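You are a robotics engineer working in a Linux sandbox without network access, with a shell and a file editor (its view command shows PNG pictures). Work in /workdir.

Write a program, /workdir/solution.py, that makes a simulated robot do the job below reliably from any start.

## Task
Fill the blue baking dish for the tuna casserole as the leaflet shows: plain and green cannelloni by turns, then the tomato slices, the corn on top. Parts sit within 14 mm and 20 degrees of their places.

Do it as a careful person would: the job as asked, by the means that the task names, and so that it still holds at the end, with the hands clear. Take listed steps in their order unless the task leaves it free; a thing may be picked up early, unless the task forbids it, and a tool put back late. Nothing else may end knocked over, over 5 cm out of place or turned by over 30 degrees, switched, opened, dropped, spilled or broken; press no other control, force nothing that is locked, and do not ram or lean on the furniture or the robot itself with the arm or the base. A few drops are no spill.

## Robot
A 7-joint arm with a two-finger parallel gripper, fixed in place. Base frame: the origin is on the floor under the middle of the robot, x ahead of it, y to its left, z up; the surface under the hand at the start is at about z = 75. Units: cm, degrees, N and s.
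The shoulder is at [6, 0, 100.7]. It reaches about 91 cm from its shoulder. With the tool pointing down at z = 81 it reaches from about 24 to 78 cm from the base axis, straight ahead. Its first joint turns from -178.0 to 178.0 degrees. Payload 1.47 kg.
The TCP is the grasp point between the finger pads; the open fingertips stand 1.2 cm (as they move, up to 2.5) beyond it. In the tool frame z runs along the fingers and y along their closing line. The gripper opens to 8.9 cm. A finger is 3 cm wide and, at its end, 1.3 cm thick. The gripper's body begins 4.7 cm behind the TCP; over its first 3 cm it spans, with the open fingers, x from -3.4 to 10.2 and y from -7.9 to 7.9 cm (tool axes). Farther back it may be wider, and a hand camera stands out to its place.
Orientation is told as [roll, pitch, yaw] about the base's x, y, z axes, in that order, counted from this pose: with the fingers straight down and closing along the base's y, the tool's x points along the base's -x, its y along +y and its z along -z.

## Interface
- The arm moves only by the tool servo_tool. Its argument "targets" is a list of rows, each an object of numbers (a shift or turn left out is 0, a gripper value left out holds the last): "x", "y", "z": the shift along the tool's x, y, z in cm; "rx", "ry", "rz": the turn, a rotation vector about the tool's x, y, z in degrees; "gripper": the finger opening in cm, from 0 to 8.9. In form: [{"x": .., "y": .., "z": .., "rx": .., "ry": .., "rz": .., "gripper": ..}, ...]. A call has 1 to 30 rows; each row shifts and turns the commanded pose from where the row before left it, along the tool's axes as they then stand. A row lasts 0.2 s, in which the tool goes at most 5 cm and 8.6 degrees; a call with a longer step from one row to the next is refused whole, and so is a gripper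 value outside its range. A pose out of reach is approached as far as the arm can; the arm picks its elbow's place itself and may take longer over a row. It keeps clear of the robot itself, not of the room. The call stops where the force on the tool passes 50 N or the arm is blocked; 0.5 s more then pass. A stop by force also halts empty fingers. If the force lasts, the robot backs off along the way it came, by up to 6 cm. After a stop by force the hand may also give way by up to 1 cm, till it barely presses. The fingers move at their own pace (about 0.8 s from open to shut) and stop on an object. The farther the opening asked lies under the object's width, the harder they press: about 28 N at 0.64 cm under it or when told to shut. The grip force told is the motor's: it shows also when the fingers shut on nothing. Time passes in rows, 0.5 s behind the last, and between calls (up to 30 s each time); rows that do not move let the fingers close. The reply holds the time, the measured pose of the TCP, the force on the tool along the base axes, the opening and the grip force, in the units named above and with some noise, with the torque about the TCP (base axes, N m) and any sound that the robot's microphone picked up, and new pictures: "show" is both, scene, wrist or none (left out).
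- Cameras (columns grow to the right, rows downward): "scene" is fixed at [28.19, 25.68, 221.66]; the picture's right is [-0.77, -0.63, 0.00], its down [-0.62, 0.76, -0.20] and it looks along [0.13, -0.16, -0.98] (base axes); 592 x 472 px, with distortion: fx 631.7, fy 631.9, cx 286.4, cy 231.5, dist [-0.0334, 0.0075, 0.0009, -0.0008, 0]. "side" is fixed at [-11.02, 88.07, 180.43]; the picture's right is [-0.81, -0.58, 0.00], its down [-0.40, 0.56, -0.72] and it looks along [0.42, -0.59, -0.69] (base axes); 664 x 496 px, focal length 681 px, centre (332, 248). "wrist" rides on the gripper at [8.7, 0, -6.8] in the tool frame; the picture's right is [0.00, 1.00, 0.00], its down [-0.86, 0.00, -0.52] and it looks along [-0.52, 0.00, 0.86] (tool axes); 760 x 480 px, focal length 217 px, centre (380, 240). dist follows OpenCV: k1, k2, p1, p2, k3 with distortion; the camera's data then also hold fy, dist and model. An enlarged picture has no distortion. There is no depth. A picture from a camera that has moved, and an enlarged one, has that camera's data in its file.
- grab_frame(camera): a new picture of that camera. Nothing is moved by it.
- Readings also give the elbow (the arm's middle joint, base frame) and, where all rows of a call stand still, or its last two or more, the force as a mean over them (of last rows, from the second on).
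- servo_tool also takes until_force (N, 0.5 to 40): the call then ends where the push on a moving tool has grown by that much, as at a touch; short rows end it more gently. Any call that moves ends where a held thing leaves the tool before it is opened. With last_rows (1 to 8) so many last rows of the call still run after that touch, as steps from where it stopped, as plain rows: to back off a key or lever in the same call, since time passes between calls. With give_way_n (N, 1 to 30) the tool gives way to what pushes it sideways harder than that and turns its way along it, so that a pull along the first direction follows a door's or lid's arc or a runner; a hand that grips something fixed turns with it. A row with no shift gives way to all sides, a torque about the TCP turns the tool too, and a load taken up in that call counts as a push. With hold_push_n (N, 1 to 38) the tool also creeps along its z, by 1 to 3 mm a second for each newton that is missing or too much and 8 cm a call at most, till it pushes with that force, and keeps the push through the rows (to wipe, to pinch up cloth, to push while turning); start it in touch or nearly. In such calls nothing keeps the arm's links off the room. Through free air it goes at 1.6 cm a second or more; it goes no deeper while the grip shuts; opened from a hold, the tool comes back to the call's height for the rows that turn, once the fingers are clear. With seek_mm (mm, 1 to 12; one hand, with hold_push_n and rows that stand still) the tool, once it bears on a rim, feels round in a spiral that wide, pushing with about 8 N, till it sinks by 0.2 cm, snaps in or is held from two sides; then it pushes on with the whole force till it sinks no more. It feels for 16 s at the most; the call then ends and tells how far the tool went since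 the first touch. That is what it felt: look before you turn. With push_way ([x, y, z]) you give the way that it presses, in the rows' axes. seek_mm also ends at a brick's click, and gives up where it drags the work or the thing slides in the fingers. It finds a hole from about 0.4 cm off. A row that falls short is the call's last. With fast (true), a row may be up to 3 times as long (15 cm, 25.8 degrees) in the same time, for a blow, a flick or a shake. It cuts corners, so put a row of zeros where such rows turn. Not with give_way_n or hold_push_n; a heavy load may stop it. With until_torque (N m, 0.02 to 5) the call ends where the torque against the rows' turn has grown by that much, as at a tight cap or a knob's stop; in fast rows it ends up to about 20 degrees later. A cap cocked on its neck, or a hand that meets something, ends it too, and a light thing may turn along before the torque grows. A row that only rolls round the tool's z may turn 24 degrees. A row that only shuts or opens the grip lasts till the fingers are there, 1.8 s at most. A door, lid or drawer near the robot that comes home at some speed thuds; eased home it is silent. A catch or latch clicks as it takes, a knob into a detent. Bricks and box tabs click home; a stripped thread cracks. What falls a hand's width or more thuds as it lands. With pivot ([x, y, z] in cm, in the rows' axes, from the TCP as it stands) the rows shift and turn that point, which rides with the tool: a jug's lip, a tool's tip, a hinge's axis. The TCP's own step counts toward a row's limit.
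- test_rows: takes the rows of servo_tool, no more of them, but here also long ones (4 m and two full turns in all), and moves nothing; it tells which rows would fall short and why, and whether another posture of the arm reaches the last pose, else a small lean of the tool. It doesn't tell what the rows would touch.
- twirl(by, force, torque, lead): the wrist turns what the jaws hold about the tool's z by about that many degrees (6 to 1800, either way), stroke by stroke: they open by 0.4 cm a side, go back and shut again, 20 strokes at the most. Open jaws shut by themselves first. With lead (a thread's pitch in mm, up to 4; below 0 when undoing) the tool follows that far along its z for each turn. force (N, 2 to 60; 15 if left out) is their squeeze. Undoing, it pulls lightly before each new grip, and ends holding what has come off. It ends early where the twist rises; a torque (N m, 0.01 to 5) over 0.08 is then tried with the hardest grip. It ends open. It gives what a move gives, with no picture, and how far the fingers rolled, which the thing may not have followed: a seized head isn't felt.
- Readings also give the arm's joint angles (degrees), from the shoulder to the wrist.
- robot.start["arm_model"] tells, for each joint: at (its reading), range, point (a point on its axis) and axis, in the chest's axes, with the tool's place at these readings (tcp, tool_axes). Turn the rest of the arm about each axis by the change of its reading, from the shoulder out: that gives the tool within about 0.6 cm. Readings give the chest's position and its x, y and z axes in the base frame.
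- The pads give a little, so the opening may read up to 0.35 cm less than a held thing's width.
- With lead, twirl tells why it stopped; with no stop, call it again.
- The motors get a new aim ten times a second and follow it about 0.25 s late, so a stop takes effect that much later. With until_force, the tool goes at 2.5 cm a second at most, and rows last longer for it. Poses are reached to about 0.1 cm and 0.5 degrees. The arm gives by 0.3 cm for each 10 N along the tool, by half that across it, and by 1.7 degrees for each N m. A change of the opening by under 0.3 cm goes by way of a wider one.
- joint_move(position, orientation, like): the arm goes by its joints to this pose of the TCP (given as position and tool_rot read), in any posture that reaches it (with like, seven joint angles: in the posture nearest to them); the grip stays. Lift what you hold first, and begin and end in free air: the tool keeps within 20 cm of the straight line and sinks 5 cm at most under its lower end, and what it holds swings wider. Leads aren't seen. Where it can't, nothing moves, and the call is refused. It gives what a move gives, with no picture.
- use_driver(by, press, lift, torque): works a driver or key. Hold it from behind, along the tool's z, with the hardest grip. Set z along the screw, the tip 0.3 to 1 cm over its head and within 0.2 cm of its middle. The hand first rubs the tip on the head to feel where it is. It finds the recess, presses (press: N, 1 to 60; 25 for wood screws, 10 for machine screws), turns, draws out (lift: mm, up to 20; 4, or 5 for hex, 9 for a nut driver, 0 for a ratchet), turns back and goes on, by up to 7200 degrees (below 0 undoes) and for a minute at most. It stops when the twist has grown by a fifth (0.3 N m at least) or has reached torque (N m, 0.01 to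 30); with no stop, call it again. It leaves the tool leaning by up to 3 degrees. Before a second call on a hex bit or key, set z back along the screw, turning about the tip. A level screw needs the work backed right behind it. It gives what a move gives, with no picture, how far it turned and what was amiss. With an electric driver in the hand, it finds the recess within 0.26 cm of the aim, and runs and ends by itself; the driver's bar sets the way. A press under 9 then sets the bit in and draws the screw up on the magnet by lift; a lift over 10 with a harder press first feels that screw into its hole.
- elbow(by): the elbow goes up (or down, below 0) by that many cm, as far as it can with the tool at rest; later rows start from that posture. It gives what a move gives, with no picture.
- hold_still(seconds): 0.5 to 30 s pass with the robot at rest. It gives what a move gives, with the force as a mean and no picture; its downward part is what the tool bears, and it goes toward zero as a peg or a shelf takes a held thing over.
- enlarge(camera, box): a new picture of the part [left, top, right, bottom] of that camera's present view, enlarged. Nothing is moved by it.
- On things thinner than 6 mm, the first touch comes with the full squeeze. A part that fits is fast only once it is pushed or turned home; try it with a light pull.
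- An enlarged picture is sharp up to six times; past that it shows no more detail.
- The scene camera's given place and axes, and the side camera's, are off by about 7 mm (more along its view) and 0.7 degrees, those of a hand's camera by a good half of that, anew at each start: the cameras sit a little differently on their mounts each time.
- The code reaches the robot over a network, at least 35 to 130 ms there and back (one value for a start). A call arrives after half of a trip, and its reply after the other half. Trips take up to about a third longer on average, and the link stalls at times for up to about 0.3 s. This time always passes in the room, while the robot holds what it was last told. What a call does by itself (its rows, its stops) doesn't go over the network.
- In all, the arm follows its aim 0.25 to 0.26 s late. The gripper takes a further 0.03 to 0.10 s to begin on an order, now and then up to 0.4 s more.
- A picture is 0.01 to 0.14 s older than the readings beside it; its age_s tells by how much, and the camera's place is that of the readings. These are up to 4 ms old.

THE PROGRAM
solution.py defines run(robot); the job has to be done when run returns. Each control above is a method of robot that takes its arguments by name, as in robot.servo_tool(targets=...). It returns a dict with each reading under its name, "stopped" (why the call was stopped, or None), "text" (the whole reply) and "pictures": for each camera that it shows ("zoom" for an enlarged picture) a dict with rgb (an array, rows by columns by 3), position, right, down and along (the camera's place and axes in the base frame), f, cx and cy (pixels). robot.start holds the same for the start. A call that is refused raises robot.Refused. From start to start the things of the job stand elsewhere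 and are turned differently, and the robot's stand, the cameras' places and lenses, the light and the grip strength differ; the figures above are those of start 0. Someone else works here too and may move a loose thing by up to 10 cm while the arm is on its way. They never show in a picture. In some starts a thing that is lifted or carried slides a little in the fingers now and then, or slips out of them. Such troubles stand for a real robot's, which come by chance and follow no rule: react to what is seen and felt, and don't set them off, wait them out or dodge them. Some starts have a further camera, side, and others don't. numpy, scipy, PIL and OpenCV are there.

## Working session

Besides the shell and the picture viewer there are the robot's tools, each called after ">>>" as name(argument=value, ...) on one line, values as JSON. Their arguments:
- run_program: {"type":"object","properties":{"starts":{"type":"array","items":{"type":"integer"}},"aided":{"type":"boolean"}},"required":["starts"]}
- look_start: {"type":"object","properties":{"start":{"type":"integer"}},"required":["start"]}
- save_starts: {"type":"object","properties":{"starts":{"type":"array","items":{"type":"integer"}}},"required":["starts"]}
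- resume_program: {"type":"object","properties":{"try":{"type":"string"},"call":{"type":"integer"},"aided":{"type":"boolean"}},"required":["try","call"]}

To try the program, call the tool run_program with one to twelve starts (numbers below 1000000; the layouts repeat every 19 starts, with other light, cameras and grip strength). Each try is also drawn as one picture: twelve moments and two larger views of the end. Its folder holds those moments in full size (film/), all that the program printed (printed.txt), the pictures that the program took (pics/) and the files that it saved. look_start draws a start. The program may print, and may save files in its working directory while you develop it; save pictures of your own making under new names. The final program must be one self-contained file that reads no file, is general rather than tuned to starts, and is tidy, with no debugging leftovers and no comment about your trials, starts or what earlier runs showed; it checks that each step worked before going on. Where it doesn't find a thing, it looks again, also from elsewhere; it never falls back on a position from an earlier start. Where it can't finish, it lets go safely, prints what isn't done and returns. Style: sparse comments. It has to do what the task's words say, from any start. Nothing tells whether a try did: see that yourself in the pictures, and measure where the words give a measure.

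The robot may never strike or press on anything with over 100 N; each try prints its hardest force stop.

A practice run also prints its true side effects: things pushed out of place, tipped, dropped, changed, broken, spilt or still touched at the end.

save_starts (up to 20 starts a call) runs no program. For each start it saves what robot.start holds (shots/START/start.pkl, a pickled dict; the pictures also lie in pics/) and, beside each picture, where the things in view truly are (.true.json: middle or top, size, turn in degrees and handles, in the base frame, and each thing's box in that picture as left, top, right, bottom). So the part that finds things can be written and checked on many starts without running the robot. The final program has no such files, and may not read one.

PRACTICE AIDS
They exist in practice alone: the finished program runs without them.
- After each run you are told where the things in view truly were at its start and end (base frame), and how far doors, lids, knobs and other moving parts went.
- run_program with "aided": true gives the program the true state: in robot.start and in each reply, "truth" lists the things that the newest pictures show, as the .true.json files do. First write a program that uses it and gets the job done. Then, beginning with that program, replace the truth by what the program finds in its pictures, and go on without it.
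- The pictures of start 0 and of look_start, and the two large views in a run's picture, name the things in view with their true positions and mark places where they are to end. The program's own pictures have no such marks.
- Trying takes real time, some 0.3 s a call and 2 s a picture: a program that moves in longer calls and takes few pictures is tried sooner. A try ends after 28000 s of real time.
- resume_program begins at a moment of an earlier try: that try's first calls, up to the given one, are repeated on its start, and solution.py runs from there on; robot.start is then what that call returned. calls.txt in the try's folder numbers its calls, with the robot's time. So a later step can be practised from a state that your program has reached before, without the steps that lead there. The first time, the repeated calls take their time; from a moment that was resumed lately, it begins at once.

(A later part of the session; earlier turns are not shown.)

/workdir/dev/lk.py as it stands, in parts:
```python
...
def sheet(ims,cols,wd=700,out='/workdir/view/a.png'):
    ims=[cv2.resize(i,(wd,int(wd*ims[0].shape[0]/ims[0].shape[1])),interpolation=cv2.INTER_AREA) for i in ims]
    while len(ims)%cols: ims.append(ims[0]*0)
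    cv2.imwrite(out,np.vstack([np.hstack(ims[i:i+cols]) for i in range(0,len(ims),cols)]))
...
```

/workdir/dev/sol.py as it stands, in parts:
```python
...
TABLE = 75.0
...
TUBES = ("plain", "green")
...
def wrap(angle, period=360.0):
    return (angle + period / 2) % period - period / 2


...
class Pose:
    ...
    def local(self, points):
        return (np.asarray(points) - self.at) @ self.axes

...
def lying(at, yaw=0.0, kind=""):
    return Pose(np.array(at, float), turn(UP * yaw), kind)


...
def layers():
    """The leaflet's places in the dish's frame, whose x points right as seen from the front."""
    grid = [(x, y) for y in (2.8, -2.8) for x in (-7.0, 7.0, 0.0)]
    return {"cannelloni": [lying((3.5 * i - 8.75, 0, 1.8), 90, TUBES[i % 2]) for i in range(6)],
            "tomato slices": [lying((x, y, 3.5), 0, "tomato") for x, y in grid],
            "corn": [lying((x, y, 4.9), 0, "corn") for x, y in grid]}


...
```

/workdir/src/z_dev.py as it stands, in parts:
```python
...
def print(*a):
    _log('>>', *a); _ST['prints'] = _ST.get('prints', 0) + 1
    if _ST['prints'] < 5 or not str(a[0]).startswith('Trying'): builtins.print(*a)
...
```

>>> run_program(starts=[3000,3001,3002,3003,3004,3005,3006,3007,3008,3009,3010,3011], aided=false)

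```text
start 3000: the program ran to its end; ended at 927 s after 418 calls; force stops 0; side effects: none; picture: runs/032_start3000/film.png
truly, at the start (base frame, cm): blue baking dish middle [46.3, -9.3, 78.1], turned -88.0 degrees; plain cannelloni middle [31.5, 24.6, 77.2], turned 96.0 degrees; spinach cannelloni middle [68.7, 18.7, 76.2], turned -122.0 degrees; plain cannelloni middle [33.8, 18.2, 77.2], turned -87.0 degrees; spinach cannelloni middle [47.6, 18.6, 77.2], turned -86.0 degrees; plain cannelloni middle [34.0, 12.0, 77.2], turned -88.0 degrees; spinach cannelloni middle [47.7, 12.4, 77.2], turned -88.0 degrees; tomato slice middle [31.8, -15.0, 75.5], turned -64.0 degrees; corn wheel middle [62.7, -48.8, 75.9], turned 29.0 degrees; tomato slice middle [38.4, -33.1, 76.3], turned 126.0 degrees; corn wheel middle [53.2, -31.7, 76.7], turned -71.0 degrees; tomato slice middle [31.4, -41.2, 76.3], turned 146.0 degrees; corn wheel middle [46.9, -34.9, 76.7], turned 177.0 degrees; tomato slice middle [38.7, -40.9, 76.3], turned 139.0 degrees; corn wheel middle [54.0, -45.0, 76.7], turned -79.0 degrees; tomato slice middle [31.7, -49.0, 76.3], turned 121.0 degrees
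truly, at the end (base frame, cm): blue baking dish middle [46.3, -9.3, 78.1], turned -88.0 degrees; plain cannelloni middle [46.4, -14.3, 76.8], turned 92.0 degrees; spinach cannelloni middle [46.8, -17.6, 76.8], turned -89.0 degrees; plain cannelloni middle [46.5, -7.6, 76.8], turned -88.0 degrees; spinach cannelloni middle [46.4, -11.1, 76.8], turned -88.0 degrees; plain cannelloni middle [46.0, -0.9, 76.8], turned -88.0 degrees; spinach cannelloni middle [46.3, -4.3, 76.8], turned -88.0 degrees; tomato slice middle [49.0, -2.4, 78.5], turned -32.0 degrees; corn wheel middle [43.5, -9.5, 79.9], turned 60.0 degrees; tomato slice middle [49.7, -16.3, 78.5], turned 158.0 degrees; corn wheel middle [48.7, -2.2, 79.9], turned -39.0 degrees; tomato slice middle [43.4, -2.2, 78.5], turned -151.0 degrees; corn wheel middle [49.4, -16.3, 79.9], turned -152.0 degrees; tomato slice middle [49.3, -9.2, 78.5], turned -174.0 degrees; corn wheel middle [49.2, -9.2, 79.9], turned -47.0 degrees; tomato slice middle [43.6, -9.5, 78.5], turned 153.0 degrees
The dish is filled.

start 3001: the program ran to its end; ended at 914 s after 421 calls; force stops 0; side effects: none; picture: runs/032_start3001/film.png
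truly, at the start (base frame, cm): blue baking dish middle [41.7, 34.0, 78.1], turned -46.0 degrees; plain cannelloni middle [5.0, 51.7, 76.8], turned -100.0 degrees; spinach cannelloni middle [18.3, 62.2, 76.9], turned -85.0 degrees; plain cannelloni middle [14.6, 42.7, 77.2], turned -43.0 degrees; spinach cannelloni middle [24.3, 52.6, 77.2], turned -42.0 degrees; plain cannelloni middle [18.1, 31.8, 77.1], turned 25.0 degrees; spinach cannelloni middle [28.7, 48.2, 77.2], turned -44.0 degrees; tomato slice middle [40.5, 5.5, 76.0], turned -47.0 degrees; corn wheel middle [28.8, 28.1, 75.9], turned 161.0 degrees; tomato slice middle [51.1, 13.5, 76.3], turned 169.0 degrees; corn wheel middle [63.9, 20.4, 76.7], turned 135.0 degrees; tomato slice middle [51.5, 2.8, 76.3], turned -171.0 degrees; corn wheel middle [36.5, 15.1, 75.9], turned 163.0 degrees; tomato slice middle [56.6, 8.0, 76.3], turned -178.0 degrees; corn wheel middle [69.7, 15.4, 76.7], turned 145.0 degrees; tomato slice middle [59.5, -7.4, 76.1], turned -55.0 degrees
truly, at the end (base frame, cm): blue baking dish middle [41.7, 34.0, 78.1], turned -46.0 degrees; plain cannelloni middle [45.1, 30.2, 76.8], turned 134.0 degrees; spinach cannelloni middle [47.4, 28.1, 76.8], turned -46.0 degrees; plain cannelloni middle [40.5, 35.3, 76.8], turned -45.0 degrees; spinach cannelloni middle [42.9, 32.6, 76.8], turned -47.0 degrees; plain cannelloni middle [35.7, 40.1, 76.8], turned -45.0 degrees; spinach cannelloni middle [38.3, 37.6, 76.8], turned -46.0 degrees; tomato slice middle [48.6, 31.2, 78.5], turned -18.0 degrees; corn wheel middle [38.8, 40.8, 79.9], turned 161.0 degrees; tomato slice middle [38.9, 40.9, 78.5], turned -161.0 degrees; corn wheel middle [43.6, 35.7, 79.9], turned 164.0 degrees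; tomato slice middle [34.7, 37.0, 78.5], turned -128.0 degrees; corn wheel middle [48.7, 31.1, 79.9], turned 162.0 degrees; tomato slice middle [43.7, 35.8, 78.5], turned -134.0 degrees; corn wheel middle [34.6, 37.1, 79.9], turned 175.0 degrees; tomato slice middle [39.5, 31.9, 78.5], turned 50.0 degrees
Trying again: the tomato part slipped out.
The dish is filled.

start 3002: the program ran to its end; ended at 1004 s after 437 calls; force stops 0; side effects: none; picture: runs/032_start3002/film.png
truly, at the start (base frame, cm): blue baking dish middle [50.7, 5.5, 78.1], turned -82.0 degrees; plain cannelloni middle [39.7, 42.7, 77.2], turned 94.0 degrees; spinach cannelloni middle [52.7, 44.1, 77.0], turned -170.0 degrees; plain cannelloni middle [42.8, 34.8, 77.2], turned -85.0 degrees; spinach cannelloni middle [62.0, 34.2, 76.7], turned 49.0 degrees; plain cannelloni middle [36.5, 27.2, 77.2], turned -91.0 degrees; spinach cannelloni middle [50.3, 26.8, 77.2], turned -91.0 degrees; tomato slice middle [33.4, -16.6, 76.3], turned 145.0 degrees; corn wheel middle [66.3, -23.1, 75.9], turned 21.0 degrees; tomato slice middle [40.7, -16.6, 76.3], turned 124.0 degrees; corn wheel middle [55.7, -13.5, 76.7], turned -178.0 degrees; tomato slice middle [33.4, -24.4, 76.3], turned 144.0 degrees; corn wheel middle [32.9, 2.0, 75.9], turned 115.0 degrees; tomato slice middle [45.5, -24.4, 76.3], turned 84.0 degrees; corn wheel middle [55.7, -24.4, 76.7], turned 106.0 degrees; tomato slice middle [27.6, -36.7, 76.0], turned 162.0 degrees
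truly, at the end (base frame, cm): blue baking dish middle [50.7, 5.5, 78.1], turned -82.0 degrees; plain cannelloni middle [50.4, 7.2, 76.8], turned 98.0 degrees; spinach cannelloni middle [50.0, 10.7, 76.8], turned 98.0 degrees; plain cannelloni middle [51.2, 0.4, 76.8], turned -82.0 degrees; spinach cannelloni middle [50.9, 3.9, 76.8], turned -82.0 degrees; plain cannelloni middle [49.8, 13.8, 76.8], turned -82.0 degrees; spinach cannelloni middle [51.9, -2.8, 76.8], turned -83.0 degrees; tomato slice middle [54.6, -0.9, 78.5], turned -178.0 degrees; corn wheel middle [49.0, -2.1, 79.9], turned 104.0 degrees; tomato slice middle [52.7, 12.6, 78.5], turned 147.0 degrees; corn wheel middle [54.5, -1.1, 79.9], turned -156.0 degrees; tomato slice middle [46.9, 11.9, 78.5], turned -164.0 degrees; corn wheel middle [52.4, 12.9, 79.9], turned 124.0 degrees; tomato slice middle [53.6, 5.8, 78.5], turned 122.0 degrees; corn wheel middle [53.6, 5.9, 79.9], turned 144.0 degrees; tomato slice middle [47.9, 4.9, 78.5], turned -129.0 degrees
Trying again: a finger is held up beside the green part.
The dish is filled.

start 3003: the program ran to its end; ended at 1470 s after 555 calls; force stops 0; side effects: none; picture: runs/032_start3003/film.png
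truly, at the start (base frame, cm): blue baking dish middle [27.0, 47.7, 78.1], turned -45.0 degrees; plain cannelloni middle [-12.2, 60.8, 76.2], turned -134.0 degrees; spinach cannelloni middle [-4.0, 71.9, 77.0], turned -153.0 degrees; plain cannelloni middle [0.6, 61.6, 77.2], turned -43.0 degrees; spinach cannelloni middle [10.3, 71.4, 77.2], turned -42.0 degrees; plain cannelloni middle [3.3, 48.5, 76.4], turned 89.0 degrees; spinach cannelloni middle [14.7, 67.0, 77.2], turned -44.0 degrees; tomato slice middle [21.7, 28.6, 75.5], turned -126.0 degrees; corn wheel middle [47.3, 35.5, 76.7], turned -127.0 degrees; tomato slice middle [36.0, 27.2, 76.3], turned 165.0 degrees; corn wheel middle [42.0, 49.3, 75.9], turned 53.0 degrees; tomato slice middle [30.4, 19.2, 76.3], turned -140.0 degrees; corn wheel middle [10.4, 42.6, 75.9], turned 7.0 degrees; tomato slice middle [41.1, 21.3, 76.3], turned 178.0 degrees; corn wheel middle [39.9, 33.4, 76.7], turned -136.0 degrees; tomato slice middle [40.8, 10.6, 76.3], turned 160.0 degrees
truly, at the end (base frame, cm): blue baking dish middle [27.0, 47.6, 78.1], turned -45.0 degrees; plain cannelloni middle [20.9, 53.6, 76.8], turned 135.0 degrees; spinach cannelloni middle [34.2, 40.6, 76.8], turned 135.0 degrees; plain cannelloni middle [31.2, 43.6, 76.8], turned -46.0 degrees; spinach cannelloni middle [28.9, 45.7, 76.8], turned -46.0 degrees; plain cannelloni middle [25.7, 49.0, 76.8], turned -44.0 degrees; spinach cannelloni middle [23.4, 51.3, 76.8], turned -46.0 degrees; tomato slice middle [24.1, 54.7, 78.5], turned -169.0 degrees; corn wheel middle [34.0, 44.5, 79.9], turned -98.0 degrees; tomato slice middle [20.2, 50.6, 78.5], turned -169.0 degrees; corn wheel middle [28.7, 49.5, 79.9], turned 68.0 degrees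; tomato slice middle [29.0, 49.6, 78.5], turned -109.0 degrees; corn wheel middle [24.0, 54.5, 79.9], turned -7.0 degrees; tomato slice middle [34.0, 44.6, 78.5], turned 180.0 degrees; corn wheel middle [20.0, 50.7, 79.9], turned -76.0 degrees; tomato slice middle [24.9, 45.6, 78.5], turned -154.0 degrees
Trying again: the plain part isn't where it was.
Trying again: there's no room to grasp the plain part.
Trying again: a finger is held up beside the plain part.
The dish is filled.

start 3004: the program ran to its end; ended at 1057 s after 463 calls; force stops 0; side effects: none; picture: runs/032_start3004/film.png
truly, at the start (base frame, cm): blue baking dish middle [48.5, -14.8, 78.1], turned -89.0 degrees; plain cannelloni middle [34.0, 21.5, 77.2], turned 4.0 degrees; spinach cannelloni middle [53.8, 22.4, 77.1], turned -142.0 degrees; plain cannelloni middle [35.4, 12.5, 77.2], turned -90.0 degrees; spinach cannelloni middle [49.2, 12.1, 77.2], turned -89.0 degrees; plain cannelloni middle [32.5, -2.5, 76.2], turned 98.0 degrees; spinach cannelloni middle [49.0, 5.9, 77.2], turned -91.0 degrees; tomato slice middle [28.0, -34.3, 76.0], turned -23.0 degrees; corn wheel middle [34.7, -13.3, 75.9], turned -149.0 degrees; tomato slice middle [40.7, -36.6, 76.3], turned 124.0 degrees; corn wheel middle [72.7, -53.5, 75.9], turned -123.0 degrees; tomato slice middle [33.4, -44.4, 76.3], turned 144.0 degrees; corn wheel middle [67.2, -33.9, 75.9], turned 9.0 degrees; tomato slice middle [42.1, -45.2, 76.3], turned -120.0 degrees; corn wheel middle [74.5, -38.8, 75.9], turned -169.0 degrees; tomato slice middle [27.9, -53.9, 76.0], turned -4.0 degrees
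truly, at the end (base frame, cm): blue baking dish middle [48.5, -14.8, 78.1], turned -89.0 degrees; plain cannelloni middle [48.5, -19.8, 76.8], turned -89.0 degrees; spinach cannelloni middle [48.7, -23.0, 76.8], turned -87.0 degrees; plain cannelloni middle [48.4, -13.1, 76.8], turned -89.0 degrees; spinach cannelloni middle [48.5, -16.5, 76.8], turned -88.0 degrees; plain cannelloni middle [48.3, -6.6, 76.8], turned 91.0 degrees; spinach cannelloni middle [48.4, -9.7, 76.8], turned -88.0 degrees; tomato slice middle [51.5, -21.6, 78.5], turned 24.0 degrees; corn wheel middle [50.9, -7.8, 79.9], turned -147.0 degrees; tomato slice middle [51.1, -7.8, 78.5], turned 156.0 degrees; corn wheel middle [45.7, -14.8, 79.9], turned -107.0 degrees; tomato slice middle [45.5, -8.1, 78.5], turned 144.0 degrees; corn wheel middle [46.1, -22.0, 79.9], turned 130.0 degrees; tomato slice middle [51.4, -14.8, 78.5], turned -118.0 degrees; corn wheel middle [45.4, -8.1, 79.9], turned -168.0 degrees; tomato slice middle [45.7, -14.9, 78.5], turned -4.0 degrees
The dish is filled.

start 3005: the program ran to its end; ended at 905 s after 417 calls; force stops 0; side effects: none; picture: runs/032_start3005/film.png
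truly, at the start (base frame, cm): blue baking dish middle [46.0, -0.4, 78.1], turned -9.0 degrees; plain cannelloni middle [42.4, 36.1, 77.2], turned -130.0 degrees; spinach cannelloni middle [57.0, 35.0, 76.9], turned -106.0 degrees; plain cannelloni middle [34.0, 27.5, 77.2], turned -88.0 degrees; spinach cannelloni middle [47.8, 27.7, 77.2], turned -87.0 degrees; plain cannelloni middle [35.8, 21.0, 77.2], turned -108.0 degrees; spinach cannelloni middle [44.7, 12.6, 76.2], turned 88.0 degrees; tomato slice middle [29.9, -20.5, 76.3], turned -43.0 degrees; corn wheel middle [48.4, -21.6, 76.7], turned 106.0 degrees; tomato slice middle [40.7, -21.6, 76.3], turned 124.0 degrees; corn wheel middle [55.7, -21.6, 76.7], turned 103.0 degrees; tomato slice middle [33.4, -29.4, 76.3], turned 144.0 degrees; corn wheel middle [52.9, -29.2, 76.7], turned 74.0 degrees; tomato slice middle [40.7, -29.4, 76.3], turned 137.0 degrees; corn wheel middle [49.5, -37.4, 76.7], turned 96.0 degrees; tomato slice middle [30.9, -38.1, 76.3], turned -88.0 degrees
truly, at the end (base frame, cm): blue baking dish middle [46.0, -0.4, 78.1], turned -9.0 degrees; plain cannelloni middle [41.1, 0.5, 76.8], turned 171.0 degrees; spinach cannelloni middle [38.0, 0.9, 76.8], turned -9.0 degrees; plain cannelloni middle [47.8, -0.8, 76.8], turned -10.0 degrees; spinach cannelloni middle [44.3, -0.2, 76.8], turned -9.0 degrees; plain cannelloni middle [54.4, -1.7, 76.8], turned -9.0 degrees; spinach cannelloni middle [51.0, -1.2, 76.8], turned 170.0 degrees; tomato slice middle [38.8, -1.9, 78.5], turned 23.0 degrees; corn wheel middle [52.6, -4.5, 79.9], turned 127.0 degrees; tomato slice middle [52.4, -4.4, 78.5], turned 131.0 degrees; corn wheel middle [38.7, -1.9, 79.9], turned 76.0 degrees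; tomato slice middle [45.6, -3.3, 78.5], turned 180.0 degrees; corn wheel middle [45.4, -3.2, 79.9], turned 95.0 degrees; tomato slice middle [53.3, 1.4, 78.5], turned -112.0 degrees; corn wheel middle [39.9, 3.7, 79.9], turned 119.0 degrees; tomato slice middle [46.7, 2.6, 78.5], turned -6.0 degrees
Trying again: a finger is held up beside the corn part.
The dish is filled.

start 3006: the program ran to its end; ended at 1017 s after 444 calls; force stops 0; side effects: none; picture: runs/032_start3006/film.png
truly, at the start (base frame, cm): blue baking dish middle [44.7, 30.0, 78.1], turned -45.0 degrees; plain cannelloni middle [6.8, 46.4, 76.8], turned 106.0 degrees; spinach cannelloni middle [15.1, 56.7, 76.2], turned -46.0 degrees; plain cannelloni middle [19.0, 40.7, 77.2], turned -48.0 degrees; spinach cannelloni middle [24.8, 53.7, 77.2], turned 108.0 degrees; plain cannelloni middle [23.7, 30.6, 76.2], turned 124.0 degrees; spinach cannelloni middle [32.1, 45.7, 77.2], turned 97.0 degrees; tomato slice middle [46.0, 4.1, 76.3], turned 156.0 degrees; corn wheel middle [75.6, 9.5, 76.7], turned 164.0 degrees; tomato slice middle [54.7, 10.0, 76.3], turned 169.0 degrees; corn wheel middle [63.9, 23.4, 76.7], turned -110.0 degrees; tomato slice middle [55.0, -0.7, 76.3], turned -171.0 degrees; corn wheel middle [65.6, 9.9, 76.7], turned 136.0 degrees; tomato slice middle [60.2, 4.5, 76.3], turned -178.0 degrees; corn wheel middle [60.2, 16.2, 76.7], turned 86.0 degrees; tomato slice middle [60.5, -6.2, 76.3], turned 164.0 degrees
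truly, at the end (base frame, cm): blue baking dish middle [44.7, 30.0, 78.1], turned -45.0 degrees; plain cannelloni middle [48.4, 26.5, 76.8], turned 135.0 degrees; spinach cannelloni middle [50.7, 23.9, 76.8], turned -47.0 degrees; plain cannelloni middle [43.5, 31.3, 76.8], turned -44.0 degrees; spinach cannelloni middle [46.1, 29.0, 76.8], turned 135.0 degrees; plain cannelloni middle [38.7, 36.0, 76.8], turned 135.0 degrees; spinach cannelloni middle [41.1, 33.6, 76.8], turned 135.0 degrees; tomato slice middle [41.9, 36.9, 78.5], turned -174.0 degrees; corn wheel middle [47.8, 22.9, 79.9], turned -166.0 degrees; tomato slice middle [51.6, 27.4, 78.5], turned -176.0 degrees; corn wheel middle [41.6, 36.7, 79.9], turned -79.0 degrees; tomato slice middle [37.4, 33.1, 78.5], turned -141.0 degrees; corn wheel middle [46.7, 32.0, 79.9], turned 166.0 degrees; tomato slice middle [46.8, 32.0, 78.5], turned -127.0 degrees; corn wheel middle [51.6, 27.2, 79.9], turned 161.0 degrees; tomato slice middle [42.6, 27.9, 78.5], turned -136.0 degrees
Trying again: a finger is held up beside the tomato part.
The dish is filled.

start 3007: the program ran to its end; ended at 950 s after 440 calls; force stops 0; side effects: none; picture: runs/032_start3007/film.png
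truly, at the start (base frame, cm): blue baking dish middle [47.4, -16.0, 78.1], turned -89.0 degrees; plain cannelloni middle [38.6, 22.8, 76.7], turned -40.0 degrees; spinach cannelloni middle [51.7, 16.1, 77.2], turned -89.0 degrees; plain cannelloni middle [27.3, 13.1, 76.2], turned -171.0 degrees; spinach cannelloni middle [51.9, 9.9, 77.2], turned -86.0 degrees; plain cannelloni middle [38.3, 3.3, 77.2], turned -87.0 degrees; spinach cannelloni middle [52.1, 3.7, 77.2], turned -88.0 degrees; tomato slice middle [29.6, -32.4, 76.1], turned -171.0 degrees; corn wheel middle [47.4, -36.4, 76.7], turned 108.0 degrees; tomato slice middle [39.7, -36.7, 76.3], turned 126.0 degrees; corn wheel middle [50.0, -53.5, 76.7], turned 58.0 degrees; tomato slice middle [28.5, -44.4, 76.2], turned 148.0 degrees; corn wheel middle [47.7, -44.2, 76.7], turned 93.0 degrees; tomato slice middle [40.0, -44.5, 76.3], turned 139.0 degrees; corn wheel middle [56.8, -45.0, 76.7], turned 25.0 degrees; tomato slice middle [30.9, -54.4, 76.3], turned 7.0 degrees
truly, at the end (base frame, cm): blue baking dish middle [47.4, -16.0, 78.1], turned -89.0 degrees; plain cannelloni middle [47.5, -20.9, 76.8], turned -88.0 degrees; spinach cannelloni middle [47.6, -24.4, 76.8], turned -88.0 degrees; plain cannelloni middle [47.6, -14.5, 76.8], turned 92.0 degrees; spinach cannelloni middle [47.5, -17.8, 76.8], turned -88.0 degrees; plain cannelloni middle [47.2, -7.7, 76.8], turned -89.0 degrees; spinach cannelloni middle [47.4, -10.9, 76.8], turned -89.0 degrees; tomato slice middle [50.9, -22.9, 78.5], turned -139.0 degrees; corn wheel middle [50.3, -8.9, 79.9], turned 155.0 degrees; tomato slice middle [50.2, -9.1, 78.5], turned 142.0 degrees; corn wheel middle [44.2, -9.0, 79.9], turned 88.0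 degrees; tomato slice middle [44.3, -9.1, 78.5], turned -165.0 degrees; corn wheel middle [50.7, -22.9, 79.9], turned 125.0 degrees; tomato slice middle [50.5, -16.0, 78.5], turned 170.0 degrees; corn wheel middle [50.4, -15.9, 79.9], turned 41.0 degrees; tomato slice middle [44.5, -16.1, 78.5], turned 54.0 degrees
The dish is filled.

start 3008: the program ran to its end; ended at 1031 s after 444 calls; force stops 0; side effects: none; picture: runs/032_start3008/film.png
truly, at the start (base frame, cm): blue baking dish middle [34.1, 40.6, 78.1], turned -45.0 degrees; plain cannelloni middle [-3.3, 60.3, 76.8], turned 166.0 degrees; spinach cannelloni middle [7.7, 67.7, 77.2], turned 136.0 degrees; plain cannelloni middle [6.2, 52.9, 77.2], turned -42.0 degrees; spinach cannelloni middle [16.8, 66.6, 77.2], turned -45.0 degrees; plain cannelloni middle [12.8, 47.4, 77.2], turned 144.0 degrees; spinach cannelloni middle [24.2, 59.4, 77.2], turned -52.0 degrees; tomato slice middle [26.0, 25.8, 75.5], turned -38.0 degrees; corn wheel middle [51.8, 41.3, 75.9], turned 12.0 degrees; tomato slice middle [44.8, 24.1, 76.3], turned -155.0 degrees; corn wheel middle [63.7, 35.0, 75.9], turned 164.0 degrees; tomato slice middle [40.2, 12.7, 76.3], turned -54.0 degrees; corn wheel middle [55.6, 20.9, 76.7], turned 135.0 degrees; tomato slice middle [50.0, 15.6, 76.3], turned -180.0 degrees; corn wheel middle [61.1, 27.1, 76.7], turned 144.0 degrees; tomato slice middle [46.2, 3.3, 76.3], turned -114.0 degrees
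truly, at the end (base frame, cm): blue baking dish middle [34.1, 40.6, 78.1], turned -45.0 degrees; plain cannelloni middle [32.7, 41.8, 76.8], turned 135.0 degrees; spinach cannelloni middle [40.1, 34.7, 76.8], turned 135.0 degrees; plain cannelloni middle [37.7, 37.1, 76.8], turned -45.0 degrees; spinach cannelloni middle [35.6, 39.5, 76.8], turned -44.0 degrees; plain cannelloni middle [28.3, 46.5, 76.8], turned 136.0 degrees; spinach cannelloni middle [30.5, 44.3, 76.8], turned -44.0 degrees; tomato slice middle [31.4, 47.7, 78.5], turned -53.0 degrees; corn wheel middle [31.2, 47.5, 79.9], turned 58.0 degrees; tomato slice middle [40.8, 37.8, 78.5], turned -95.0 degrees; corn wheel middle [27.0, 43.6, 79.9], turned 179.0 degrees; tomato slice middle [36.2, 42.8, 78.5], turned 6.0 degrees; corn wheel middle [41.0, 37.7, 79.9], turned 166.0 degrees; tomato slice middle [27.1, 43.3, 78.5], turned -134.0 degrees; corn wheel middle [36.0, 42.7, 79.9], turned 173.0 degrees; tomato slice middle [32.2, 38.7, 78.5], turned -100.0 degrees
Trying again: the corn part slipped out.
The dish is filled.

start 3009: the program ran to its end; ended at 1093 s after 480 calls; force stops 0; side effects: none; picture: runs/032_start3009/film.png
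truly, at the start (base frame, cm): blue baking dish middle [42.5, 6.3, 78.1], turned 180.0 degrees; plain cannelloni middle [36.9, 44.9, 76.8], turned 128.0 degrees; spinach cannelloni middle [53.1, 42.8, 77.1], turned 170.0 degrees; plain cannelloni middle [40.1, 32.4, 77.2], turned -89.0 degrees; spinach cannelloni middle [56.4, 31.6, 77.2], turned -90.0 degrees; plain cannelloni middle [36.0, 20.0, 76.2], turned -99.0 degrees; spinach cannelloni middle [59.8, 16.9, 76.2], turned -1.0 degrees; tomato slice middle [30.0, -10.8, 76.0], turned 92.0 degrees; corn wheel middle [49.5, -6.5, 75.9], turned -153.0 degrees; tomato slice middle [40.7, -16.6, 76.3], turned 124.0 degrees; corn wheel middle [53.1, -19.6, 76.7], turned -62.0 degrees; tomato slice middle [33.4, -24.4, 76.3], turned 144.0 degrees; corn wheel middle [41.9, -7.2, 75.9], turned 116.0 degrees; tomato slice middle [40.7, -24.4, 76.3], turned 137.0 degrees; corn wheel middle [56.9, -33.0, 76.7], turned -91.0 degrees; tomato slice middle [33.4, -32.2, 76.3], turned 119.0 degrees
truly, at the end (base frame, cm): blue baking dish middle [42.5, 6.3, 78.1], turned 180.0 degrees; plain cannelloni middle [47.2, 6.2, 76.8], turned -179.0 degrees; spinach cannelloni middle [44.1, 6.4, 76.8], turned -179.0 degrees; plain cannelloni middle [40.7, 6.2, 76.8], turned -1.0 degrees; spinach cannelloni middle [37.2, 6.2, 76.8], turned 0.0 degrees; plain cannelloni middle [33.9, 6.2, 76.8], turned 180.0 degrees; spinach cannelloni middle [50.9, 6.5, 76.8], turned 1.0 degrees; tomato slice middle [49.3, 9.2, 78.5], turned 153.0 degrees; corn wheel middle [49.4, 9.1, 79.9], turned -153.0 degrees; tomato slice middle [35.9, 9.2, 78.5], turned 124.0 degrees; corn wheel middle [42.7, 9.2, 79.9], turned -32.0 degrees; tomato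 slice middle [35.6, 3.4, 78.5], turned 145.0 degrees; corn wheel middle [35.6, 9.2, 79.9], turned -109.0 degrees; tomato slice middle [42.5, 9.1, 78.5], turned -163.0 degrees; corn wheel middle [35.3, 3.5, 79.9], turned -46.0 degrees; tomato slice middle [42.5, 3.4, 78.5], turned 59.0 degrees
Trying again: a finger is held up beside the plain part.
Trying again: the green part slipped out.
The dish is filled.

start 3010: the program ran to its end; ended at 1086 s after 471 calls; force stops 0; side effects: none; picture: runs/032_start3010/film.png
truly, at the start (base frame, cm): blue baking dish middle [47.8, -5.4, 78.1], turned -90.0 degrees; plain cannelloni middle [37.7, 34.6, 76.8], turned 31.0 degrees; spinach cannelloni middle [48.9, 31.4, 77.2], turned 19.0 degrees; plain cannelloni middle [36.5, 22.1, 77.2], turned -88.0 degrees; spinach cannelloni middle [50.3, 22.2, 77.2], turned -87.0 degrees; plain cannelloni middle [31.4, 12.3, 77.2], turned 159.0 degrees; spinach cannelloni middle [44.0, 8.3, 76.2], turned -90.0 degrees; tomato slice middle [32.5, -8.0, 75.5], turned -33.0 degrees; corn wheel middle [59.3, -16.7, 75.9], turned -4.0 degrees; tomato slice middle [38.7, -24.2, 76.3], turned 97.0 degrees; corn wheel middle [56.9, -33.7, 76.7], turned 161.0 degrees; tomato slice middle [28.1, -31.0, 76.0], turned -109.0 degrees; corn wheel middle [69.7, -30.6, 75.9], turned -127.0 degrees; tomato slice middle [40.7, -34.4, 76.3], turned 137.0 degrees; corn wheel middle [71.3, -40.0, 75.9], turned 90.0 degrees; tomato slice middle [33.4, -42.2, 76.3], turned 119.0 degrees
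truly, at the end (base frame, cm): blue baking dish middle [47.8, -5.4, 78.1], turned -90.0 degrees; plain cannelloni middle [47.7, -3.9, 76.8], turned -90.0 degrees; spinach cannelloni middle [48.0, -0.4, 76.8], turned -90.0 degrees; plain cannelloni middle [47.8, -10.4, 76.8], turned -90.0 degrees; spinach cannelloni middle [47.7, -7.1, 76.8], turned -90.0 degrees; plain cannelloni middle [47.6, 3.1, 76.8], turned 90.0 degrees; spinach cannelloni middle [48.1, -13.7, 76.8], turned -89.0 degrees; tomato slice middle [50.5, 1.6, 78.5], turned 13.0 degrees; corn wheel middle [50.3, 1.8, 79.9], turned 11.0 degrees; tomato slice middle [50.6, -11.9, 78.5], turned 127.0 degrees; corn wheel middle [50.8, -5.3, 79.9], turned -169.0 degrees; tomato slice middle [44.9, 1.5, 78.5], turned -78.0 degrees; corn wheel middle [45.0, -5.5, 79.9], turned -126.0 degrees; tomato slice middle [50.6, -5.3, 78.5], turned -179.0 degrees; corn wheel middle [45.0, -12.4, 79.9], turned 121.0 degrees; tomato slice middle [45.0, -5.4, 78.5], turned 164.0 degrees
Trying again: the plain part slipped out.
The dish is filled.

start 3011: the program ran to its end; ended at 939 s after 419 calls; force stops 0; side effects: none; picture: runs/032_start3011/film.png
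truly, at the start (base frame, cm): blue baking dish middle [37.6, 37.1, 78.1], turned -45.0 degrees; plain cannelloni middle [0.9, 49.4, 77.2], turned -63.0 degrees; spinach cannelloni middle [20.2, 78.2, 76.2], turned -117.0 degrees; plain cannelloni middle [10.6, 47.5, 77.2], turned -43.0 degrees; spinach cannelloni middle [20.2, 57.4, 77.2], turned -42.0 degrees; plain cannelloni middle [10.5, 40.0, 77.2], turned 136.0 degrees; spinach cannelloni middle [24.7, 53.1, 77.2], turned -44.0 degrees; tomato slice middle [36.6, 10.1, 76.0], turned 116.0 degrees; corn wheel middle [28.3, 22.2, 75.9], turned 5.0 degrees; tomato slice middle [49.1, 19.7, 76.3], turned -87.0 degrees; corn wheel middle [37.3, 19.7, 75.9], turned 141.0 degrees; tomato slice middle [47.9, 6.4, 76.3], turned -171.0 degrees; corn wheel middle [61.5, 17.8, 76.7], turned -28.0 degrees; tomato slice middle [53.1, 11.5, 76.3], turned -178.0 degrees; corn wheel middle [75.6, 29.6, 75.9], turned 141.0 degrees; tomato slice middle [51.2, -4.1, 76.0], turned -113.0 degrees
truly, at the end (base frame, cm): blue baking dish middle [37.6, 37.1, 78.1], turned -45.0 degrees; plain cannelloni middle [41.2, 33.6, 76.8], turned -45.0 degrees; spinach cannelloni middle [43.4, 31.2, 76.8], turned 137.0 degrees; plain cannelloni middle [31.7, 43.1, 76.8], turned -45.0 degrees; spinach cannelloni middle [38.8, 36.0, 76.8], turned -44.0 degrees; plain cannelloni middle [36.4, 38.2, 76.8], turned 135.0 degrees; spinach cannelloni middle [34.1, 40.7, 76.8], turned -44.0 degrees; tomato slice middle [44.4, 34.3, 78.5], turned 146.0 degrees; corn wheel middle [34.6, 44.0, 79.9], turned 20.0 degrees; tomato slice middle [34.9, 43.8, 78.5], turned -27.0 degrees; corn wheel middle [44.3, 34.2, 79.9], turned 155.0 degrees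; tomato slice middle [30.7, 40.1, 78.5], turned -97.0 degrees; corn wheel middle [40.4, 30.2, 79.9], turned 1.0 degrees; tomato slice middle [39.5, 39.1, 78.5], turned -133.0 degrees; corn wheel middle [35.6, 35.1, 79.9], turned 171.0 degrees; tomato slice middle [35.5, 35.1, 78.5], turned -99.0 degrees
The dish is filled.
```

```bash
cd /workdir/dev; cat > chk.py <<'E'
# true end positions copied from the replies: start, dish x y yaw, then kind x y z [yaw]
from sol import *
import sys
for line in open(sys.argv[1]):
    head,*items=line.strip().split(';'); s,x,y,yaw=head.split(); best=None
    for flip in (0,180):
        D=lying((float(x),float(y),TABLE),float(yaw)+flip); E={}
        for it in items:
            k,*v=it.split(); v=[float(a) for a in v]; k={'p':'plain','g':'green','t':'tomato','c':'corn'}[k]
            P=[p for l in layers().values() for p in l if p.kind==k]; z=P[0].at[2]+TABLE
            e=min(np.linalg.norm(D.local((v[0],v[1],z))-p.at) for p in P)
            E.setdefault('tube' if k in TUBES else k,[]).append(e)
            if k in TUBES: E.setdefault('turn',[]).append(abs(wrap(v[2]-D.yaw,180)))
        if best is None or max(E['tube'])<max(best[1]['tube']): best=(D,E)
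    print(s,'plain end towards %.0f'%wrap(best[0].yaw+180),{k:(len(v),round(max(v),2)) for k,v in best[1].items()})
E
cat > r32.txt <<'E'
3000 46.3 -9.3 -88;p 46.4 -14.3 92;g 46.8 -17.6 -89;p 46.5 -7.6 -88;g 46.4 -11.1 -88;p 46.0 -0.9 -88;g 46.3 -4.3 -88;t 49.0 -2.4;c 43.5 -9.5;t 49.7 -16.3;c 48.7 -2.2;t 43.4 -2.2;c 49.4 -16.3;t 49.3 -9.2;c 49.2 -9.2;t 43.6 -9.5
3001 41.7 34.0 -46;p 45.1 30.2 134;g 47.4 28.1 -46;p 40.5 35.3 -45;g 42.9 32.6 -47;p 35.7 40.1 -45;g 38.3 37.6 -46;t 48.6 31.2;c 38.8 40.8;t 38.9 40.9;c 43.6 35.7;t 34.7 37.0;c 48.7 31.1;t 43.7 35.8;c 34.6 37.1;t 39.5 31.9
3002 50.7 5.5 -82;p 50.4 7.2 98;g 50.0 10.7 98;p 51.2 0.4 -82;g 50.9 3.9 -82;p 49.8 13.8 -82;g 51.9 -2.8 -83;t 54.6 -0.9;c 49.0 -2.1;t 52.7 12.6;c 54.5 -1.1;t 46.9 11.9;c 52.4 12.9;t 53.6 5.8;c 53.6 5.9;t 47.9 4.9
3003 27.0 47.6 -45;p 20.9 53.6 135;g 34.2 40.6 135;p 31.2 43.6 -46;g 28.9 45.7 -46;p 25.7 49.0 -44;g 23.4 51.3 -46;t 24.1 54.7;c 34.0 44.5;t 20.2 50.6;c 28.7 49.5;t 29.0 49.6;c 24.0 54.5;t 34.0 44.6;c 20.0 50.7;t 24.9 45.6
3004 48.5 -14.8 -89;p 48.5 -19.8 -89;g 48.7 -23.0 -87;p 48.4 -13.1 -89;g 48.5 -16.5 -88;p 48.3 -6.6 91;g 48.4 -9.7 -88;t 51.5 -21.6;c 50.9 -7.8;t 51.1 -7.8;c 45.7 -14.8;t 45.5 -8.1;c 46.1 -22.0;t 51.4 -14.8;c 45.4 -8.1;t 45.7 -14.9
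3005 46.0 -0.4 -9;p 41.1 0.5 171;g 38.0 0.9 -9;p 47.8 -0.8 -10;g 44.3 -0.2 -9;p 54.4 -1.7 -9;g 51.0 -1.2 170;t 38.8 -1.9;c 52.6 -4.5;t 52.4 -4.4;c 38.7 -1.9;t 45.6 -3.3;c 45.4 -3.2;t 53.3 1.4;c 39.9 3.7;t 46.7 2.6
3006 44.7 30.0 -45;p 48.4 26.5 135;g 50.7 23.9 -47;p 43.5 31.3 -44;g 46.1 29.0 135;p 38.7 36.0 135;g 41.1 33.6 135;t 41.9 36.9;c 47.8 22.9;t 51.6 27.4;c 41.6 36.7;t 37.4 33.1;c 46.7 32.0;t 46.8 32.0;c 51.6 27.2;t 42.6 27.9
3007 47.4 -16.0 -89;p 47.5 -20.9 -88;g 47.6 -24.4 -88;p 47.6 -14.5 92;g 47.5 -17.8 -88;p 47.2 -7.7 -89;g 47.4 -10.9 -89;t 50.9 -22.9;c 50.3 -8.9;t 50.2 -9.1;c 44.2 -9.0;t 44.3 -9.1;c 50.7 -22.9;t 50.5 -16.0;c 50.4 -15.9;t 44.5 -16.1
3008 34.1 40.6 -45;p 32.7 41.8 135;g 40.1 34.7 135;p 37.7 37.1 -45;g 35.6 39.5 -44;p 28.3 46.5 136;g 30.5 44.3 -44;t 31.4 47.7;c 31.2 47.5;t 40.8 37.8;c 27.0 43.6;t 36.2 42.8;c 41.0 37.7;t 27.1 43.3;c 36.0 42.7;t 32.2 38.7
3009 42.5 6.3 180;p 47.2 6.2 -179;g 44.1 6.4 -179;p 40.7 6.2 -1;g 37.2 6.2 0;p 33.9 6.2 180;g 50.9 6.5 1;t 49.3 9.2;c 49.4 9.1;t 35.9 9.2;c 42.7 9.2;t 35.6 3.4;c 35.6 9.2;t 42.5 9.1;c 35.3 3.5;t 42.5 3.4
3010 47.8 -5.4 -90;p 47.7 -3.9 -90;g 48.0 -0.4 -90;p 47.8 -10.4 -90;g 47.7 -7.1 -90;p 47.6 3.1 90;g 48.1 -13.7 -89;t 50.5 1.6;c 50.3 1.8;t 50.6 -11.9;c 50.8 -5.3;t 44.9 1.5;c 45.0 -5.5;t 50.6 -5.3;c 45.0 -12.4;t 45.0 -5.4
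3011 37.6 37.1 -45;p 41.2 33.6 -45;g 43.4 31.2 137;p 31.7 43.1 -45;g 38.8 36.0 -44;p 36.4 38.2 135;g 34.1 40.7 -44;t 44.4 34.3;c 34.6 44.0;t 34.9 43.8;c 44.3 34.2;t 30.7 40.1;c 40.4 30.2;t 39.5 39.1;c 35.6 35.1;t 35.5 35.1
E
python chk.py r32.txt; ls ../runs/032_start3003/film; ls ../runs/032_start3003/pics | tail -12
```

```text
3000 plain end towards 92 {'tube': (6, np.float64(0.49)), 'turn': (6, np.float64(1.0)), 'tomato': (5, np.float64(0.37)), 'corn': (4, np.float64(0.15))}
3001 plain end towards 134 {'tube': (6, np.float64(0.55)), 'turn': (6, np.float64(1.0)), 'tomato': (5, np.float64(0.29)), 'corn': (4, np.float64(0.27))}
3002 plain end towards 98 {'tube': (6, np.float64(0.48)), 'turn': (6, np.float64(1.0)), 'tomato': (5, np.float64(0.3)), 'corn': (4, np.float64(0.3))}
3003 plain end towards 135 {'tube': (6, np.float64(1.3)), 'turn': (6, np.float64(1.0)), 'tomato': (5, np.float64(0.18)), 'corn': (4, np.float64(0.29))}
3004 plain end towards 91 {'tube': (6, np.float64(0.55)), 'turn': (6, np.float64(2.0)), 'tomato': (5, np.float64(0.26)), 'corn': (4, np.float64(0.32))}
3005 plain end towards -9 {'tube': (6, np.float64(0.65)), 'turn': (6, np.float64(1.0)), 'tomato': (5, np.float64(0.35)), 'corn': (4, np.float64(0.45))}
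3006 plain end towards 135 {'tube': (6, np.float64(0.29)), 'turn': (6, np.float64(2.0)), 'tomato': (5, np.float64(0.39)), 'corn': (4, np.float64(0.26))}
3007 plain end towards 91 {'tube': (6, np.float64(0.45)), 'turn': (6, np.float64(1.0)), 'tomato': (5, np.float64(0.58)), 'corn': (4, np.float64(0.38))}
3008 plain end towards 135 {'tube': (6, np.float64(0.48)), 'turn': (6, np.float64(1.0)), 'tomato': (5, np.float64(0.32)), 'corn': (4, np.float64(0.17))}
3009 plain end towards -180 {'tube': (6, np.float64(0.56)), 'turn': (6, np.float64(1.0)), 'tomato': (5, np.float64(0.41)), 'corn': (4, np.float64(0.22))}
3010 plain end towards 90 {'tube': (6, np.float64(0.54)), 'turn': (6, np.float64(1.0)), 'tomato': (5, np.float64(0.5)), 'corn': (4, np.float64(0.36))}
3011 plain end towards 135 {'tube': (6, np.float64(0.48)), 'turn': (6, np.float64(2.0)), 'tomato': (5, np.float64(0.35)), 'corn': (4, np.float64(0.24))}
00_0s.png
01_28s.png
02_119s.png
03_153s.png
04_203s.png
05_283s.png
06_400s.png
07_548s.png
08_743s.png
09_929s.png
10_1295s.png
11_1470s.png
593_wrist.json
593_wrist.png
594_zoom.json
594_zoom.png
596_wrist.json
596_wrist.png
597_zoom.json
597_zoom.png
599_wrist.json
599_wrist.png
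600_zoom.json
600_zoom.png
```

View /workdir/runs/032_start3003/film.png

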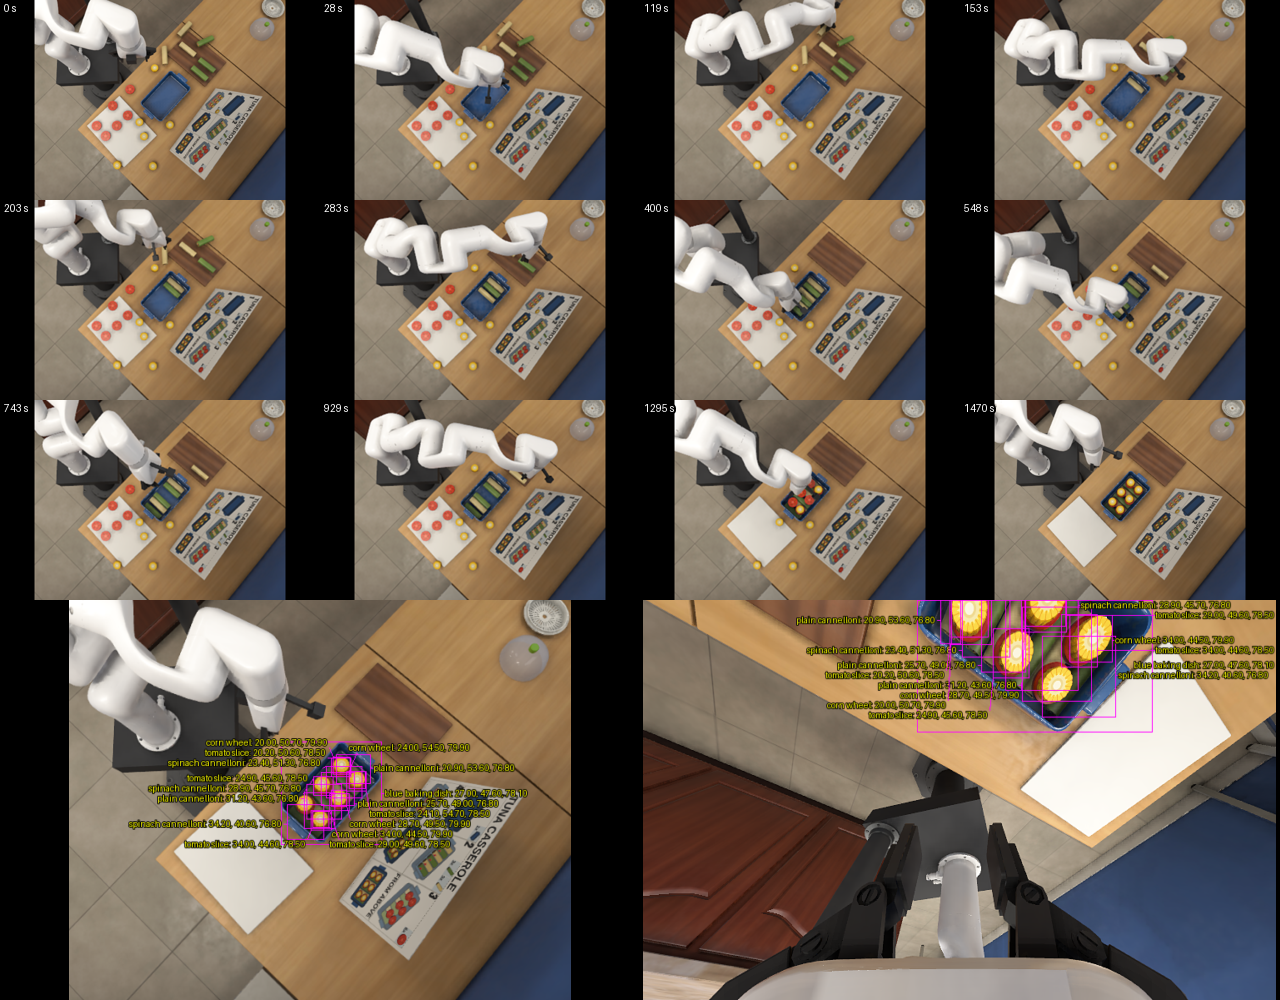

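```bash
cd /workdir/dev; cat > t.py <<'E'
from lk import *
d='/workdir/runs/032_start3003/pics/'
F=sorted(glob.glob(d+'*_zoom.png'),key=lambda f:int(os.path.basename(f).split('_')[0]))
print([os.path.basename(f)[:3] for f in F])
ims=[]
for f in F[::3]:
    im=cv2.resize(cv2.imread(f),(600,400)); cv2.putText(im,os.path.basename(f)[:3],(4,24),0,.9,(255,0,255),2); ims.append(im)
sheet(ims,4,480)
E
python t.py
```

```text
['096', '100', '103', '168', '171', '174', '183', '186', '189', '204', '207', '211', '220', '223', '226', '235', '238', '241', '250', '253', '256', '262', '265', '268', '279', '282', '285', '300', '303', '306', '327', '330', '333', '462', '465', '468', '594', '597', '600']
```

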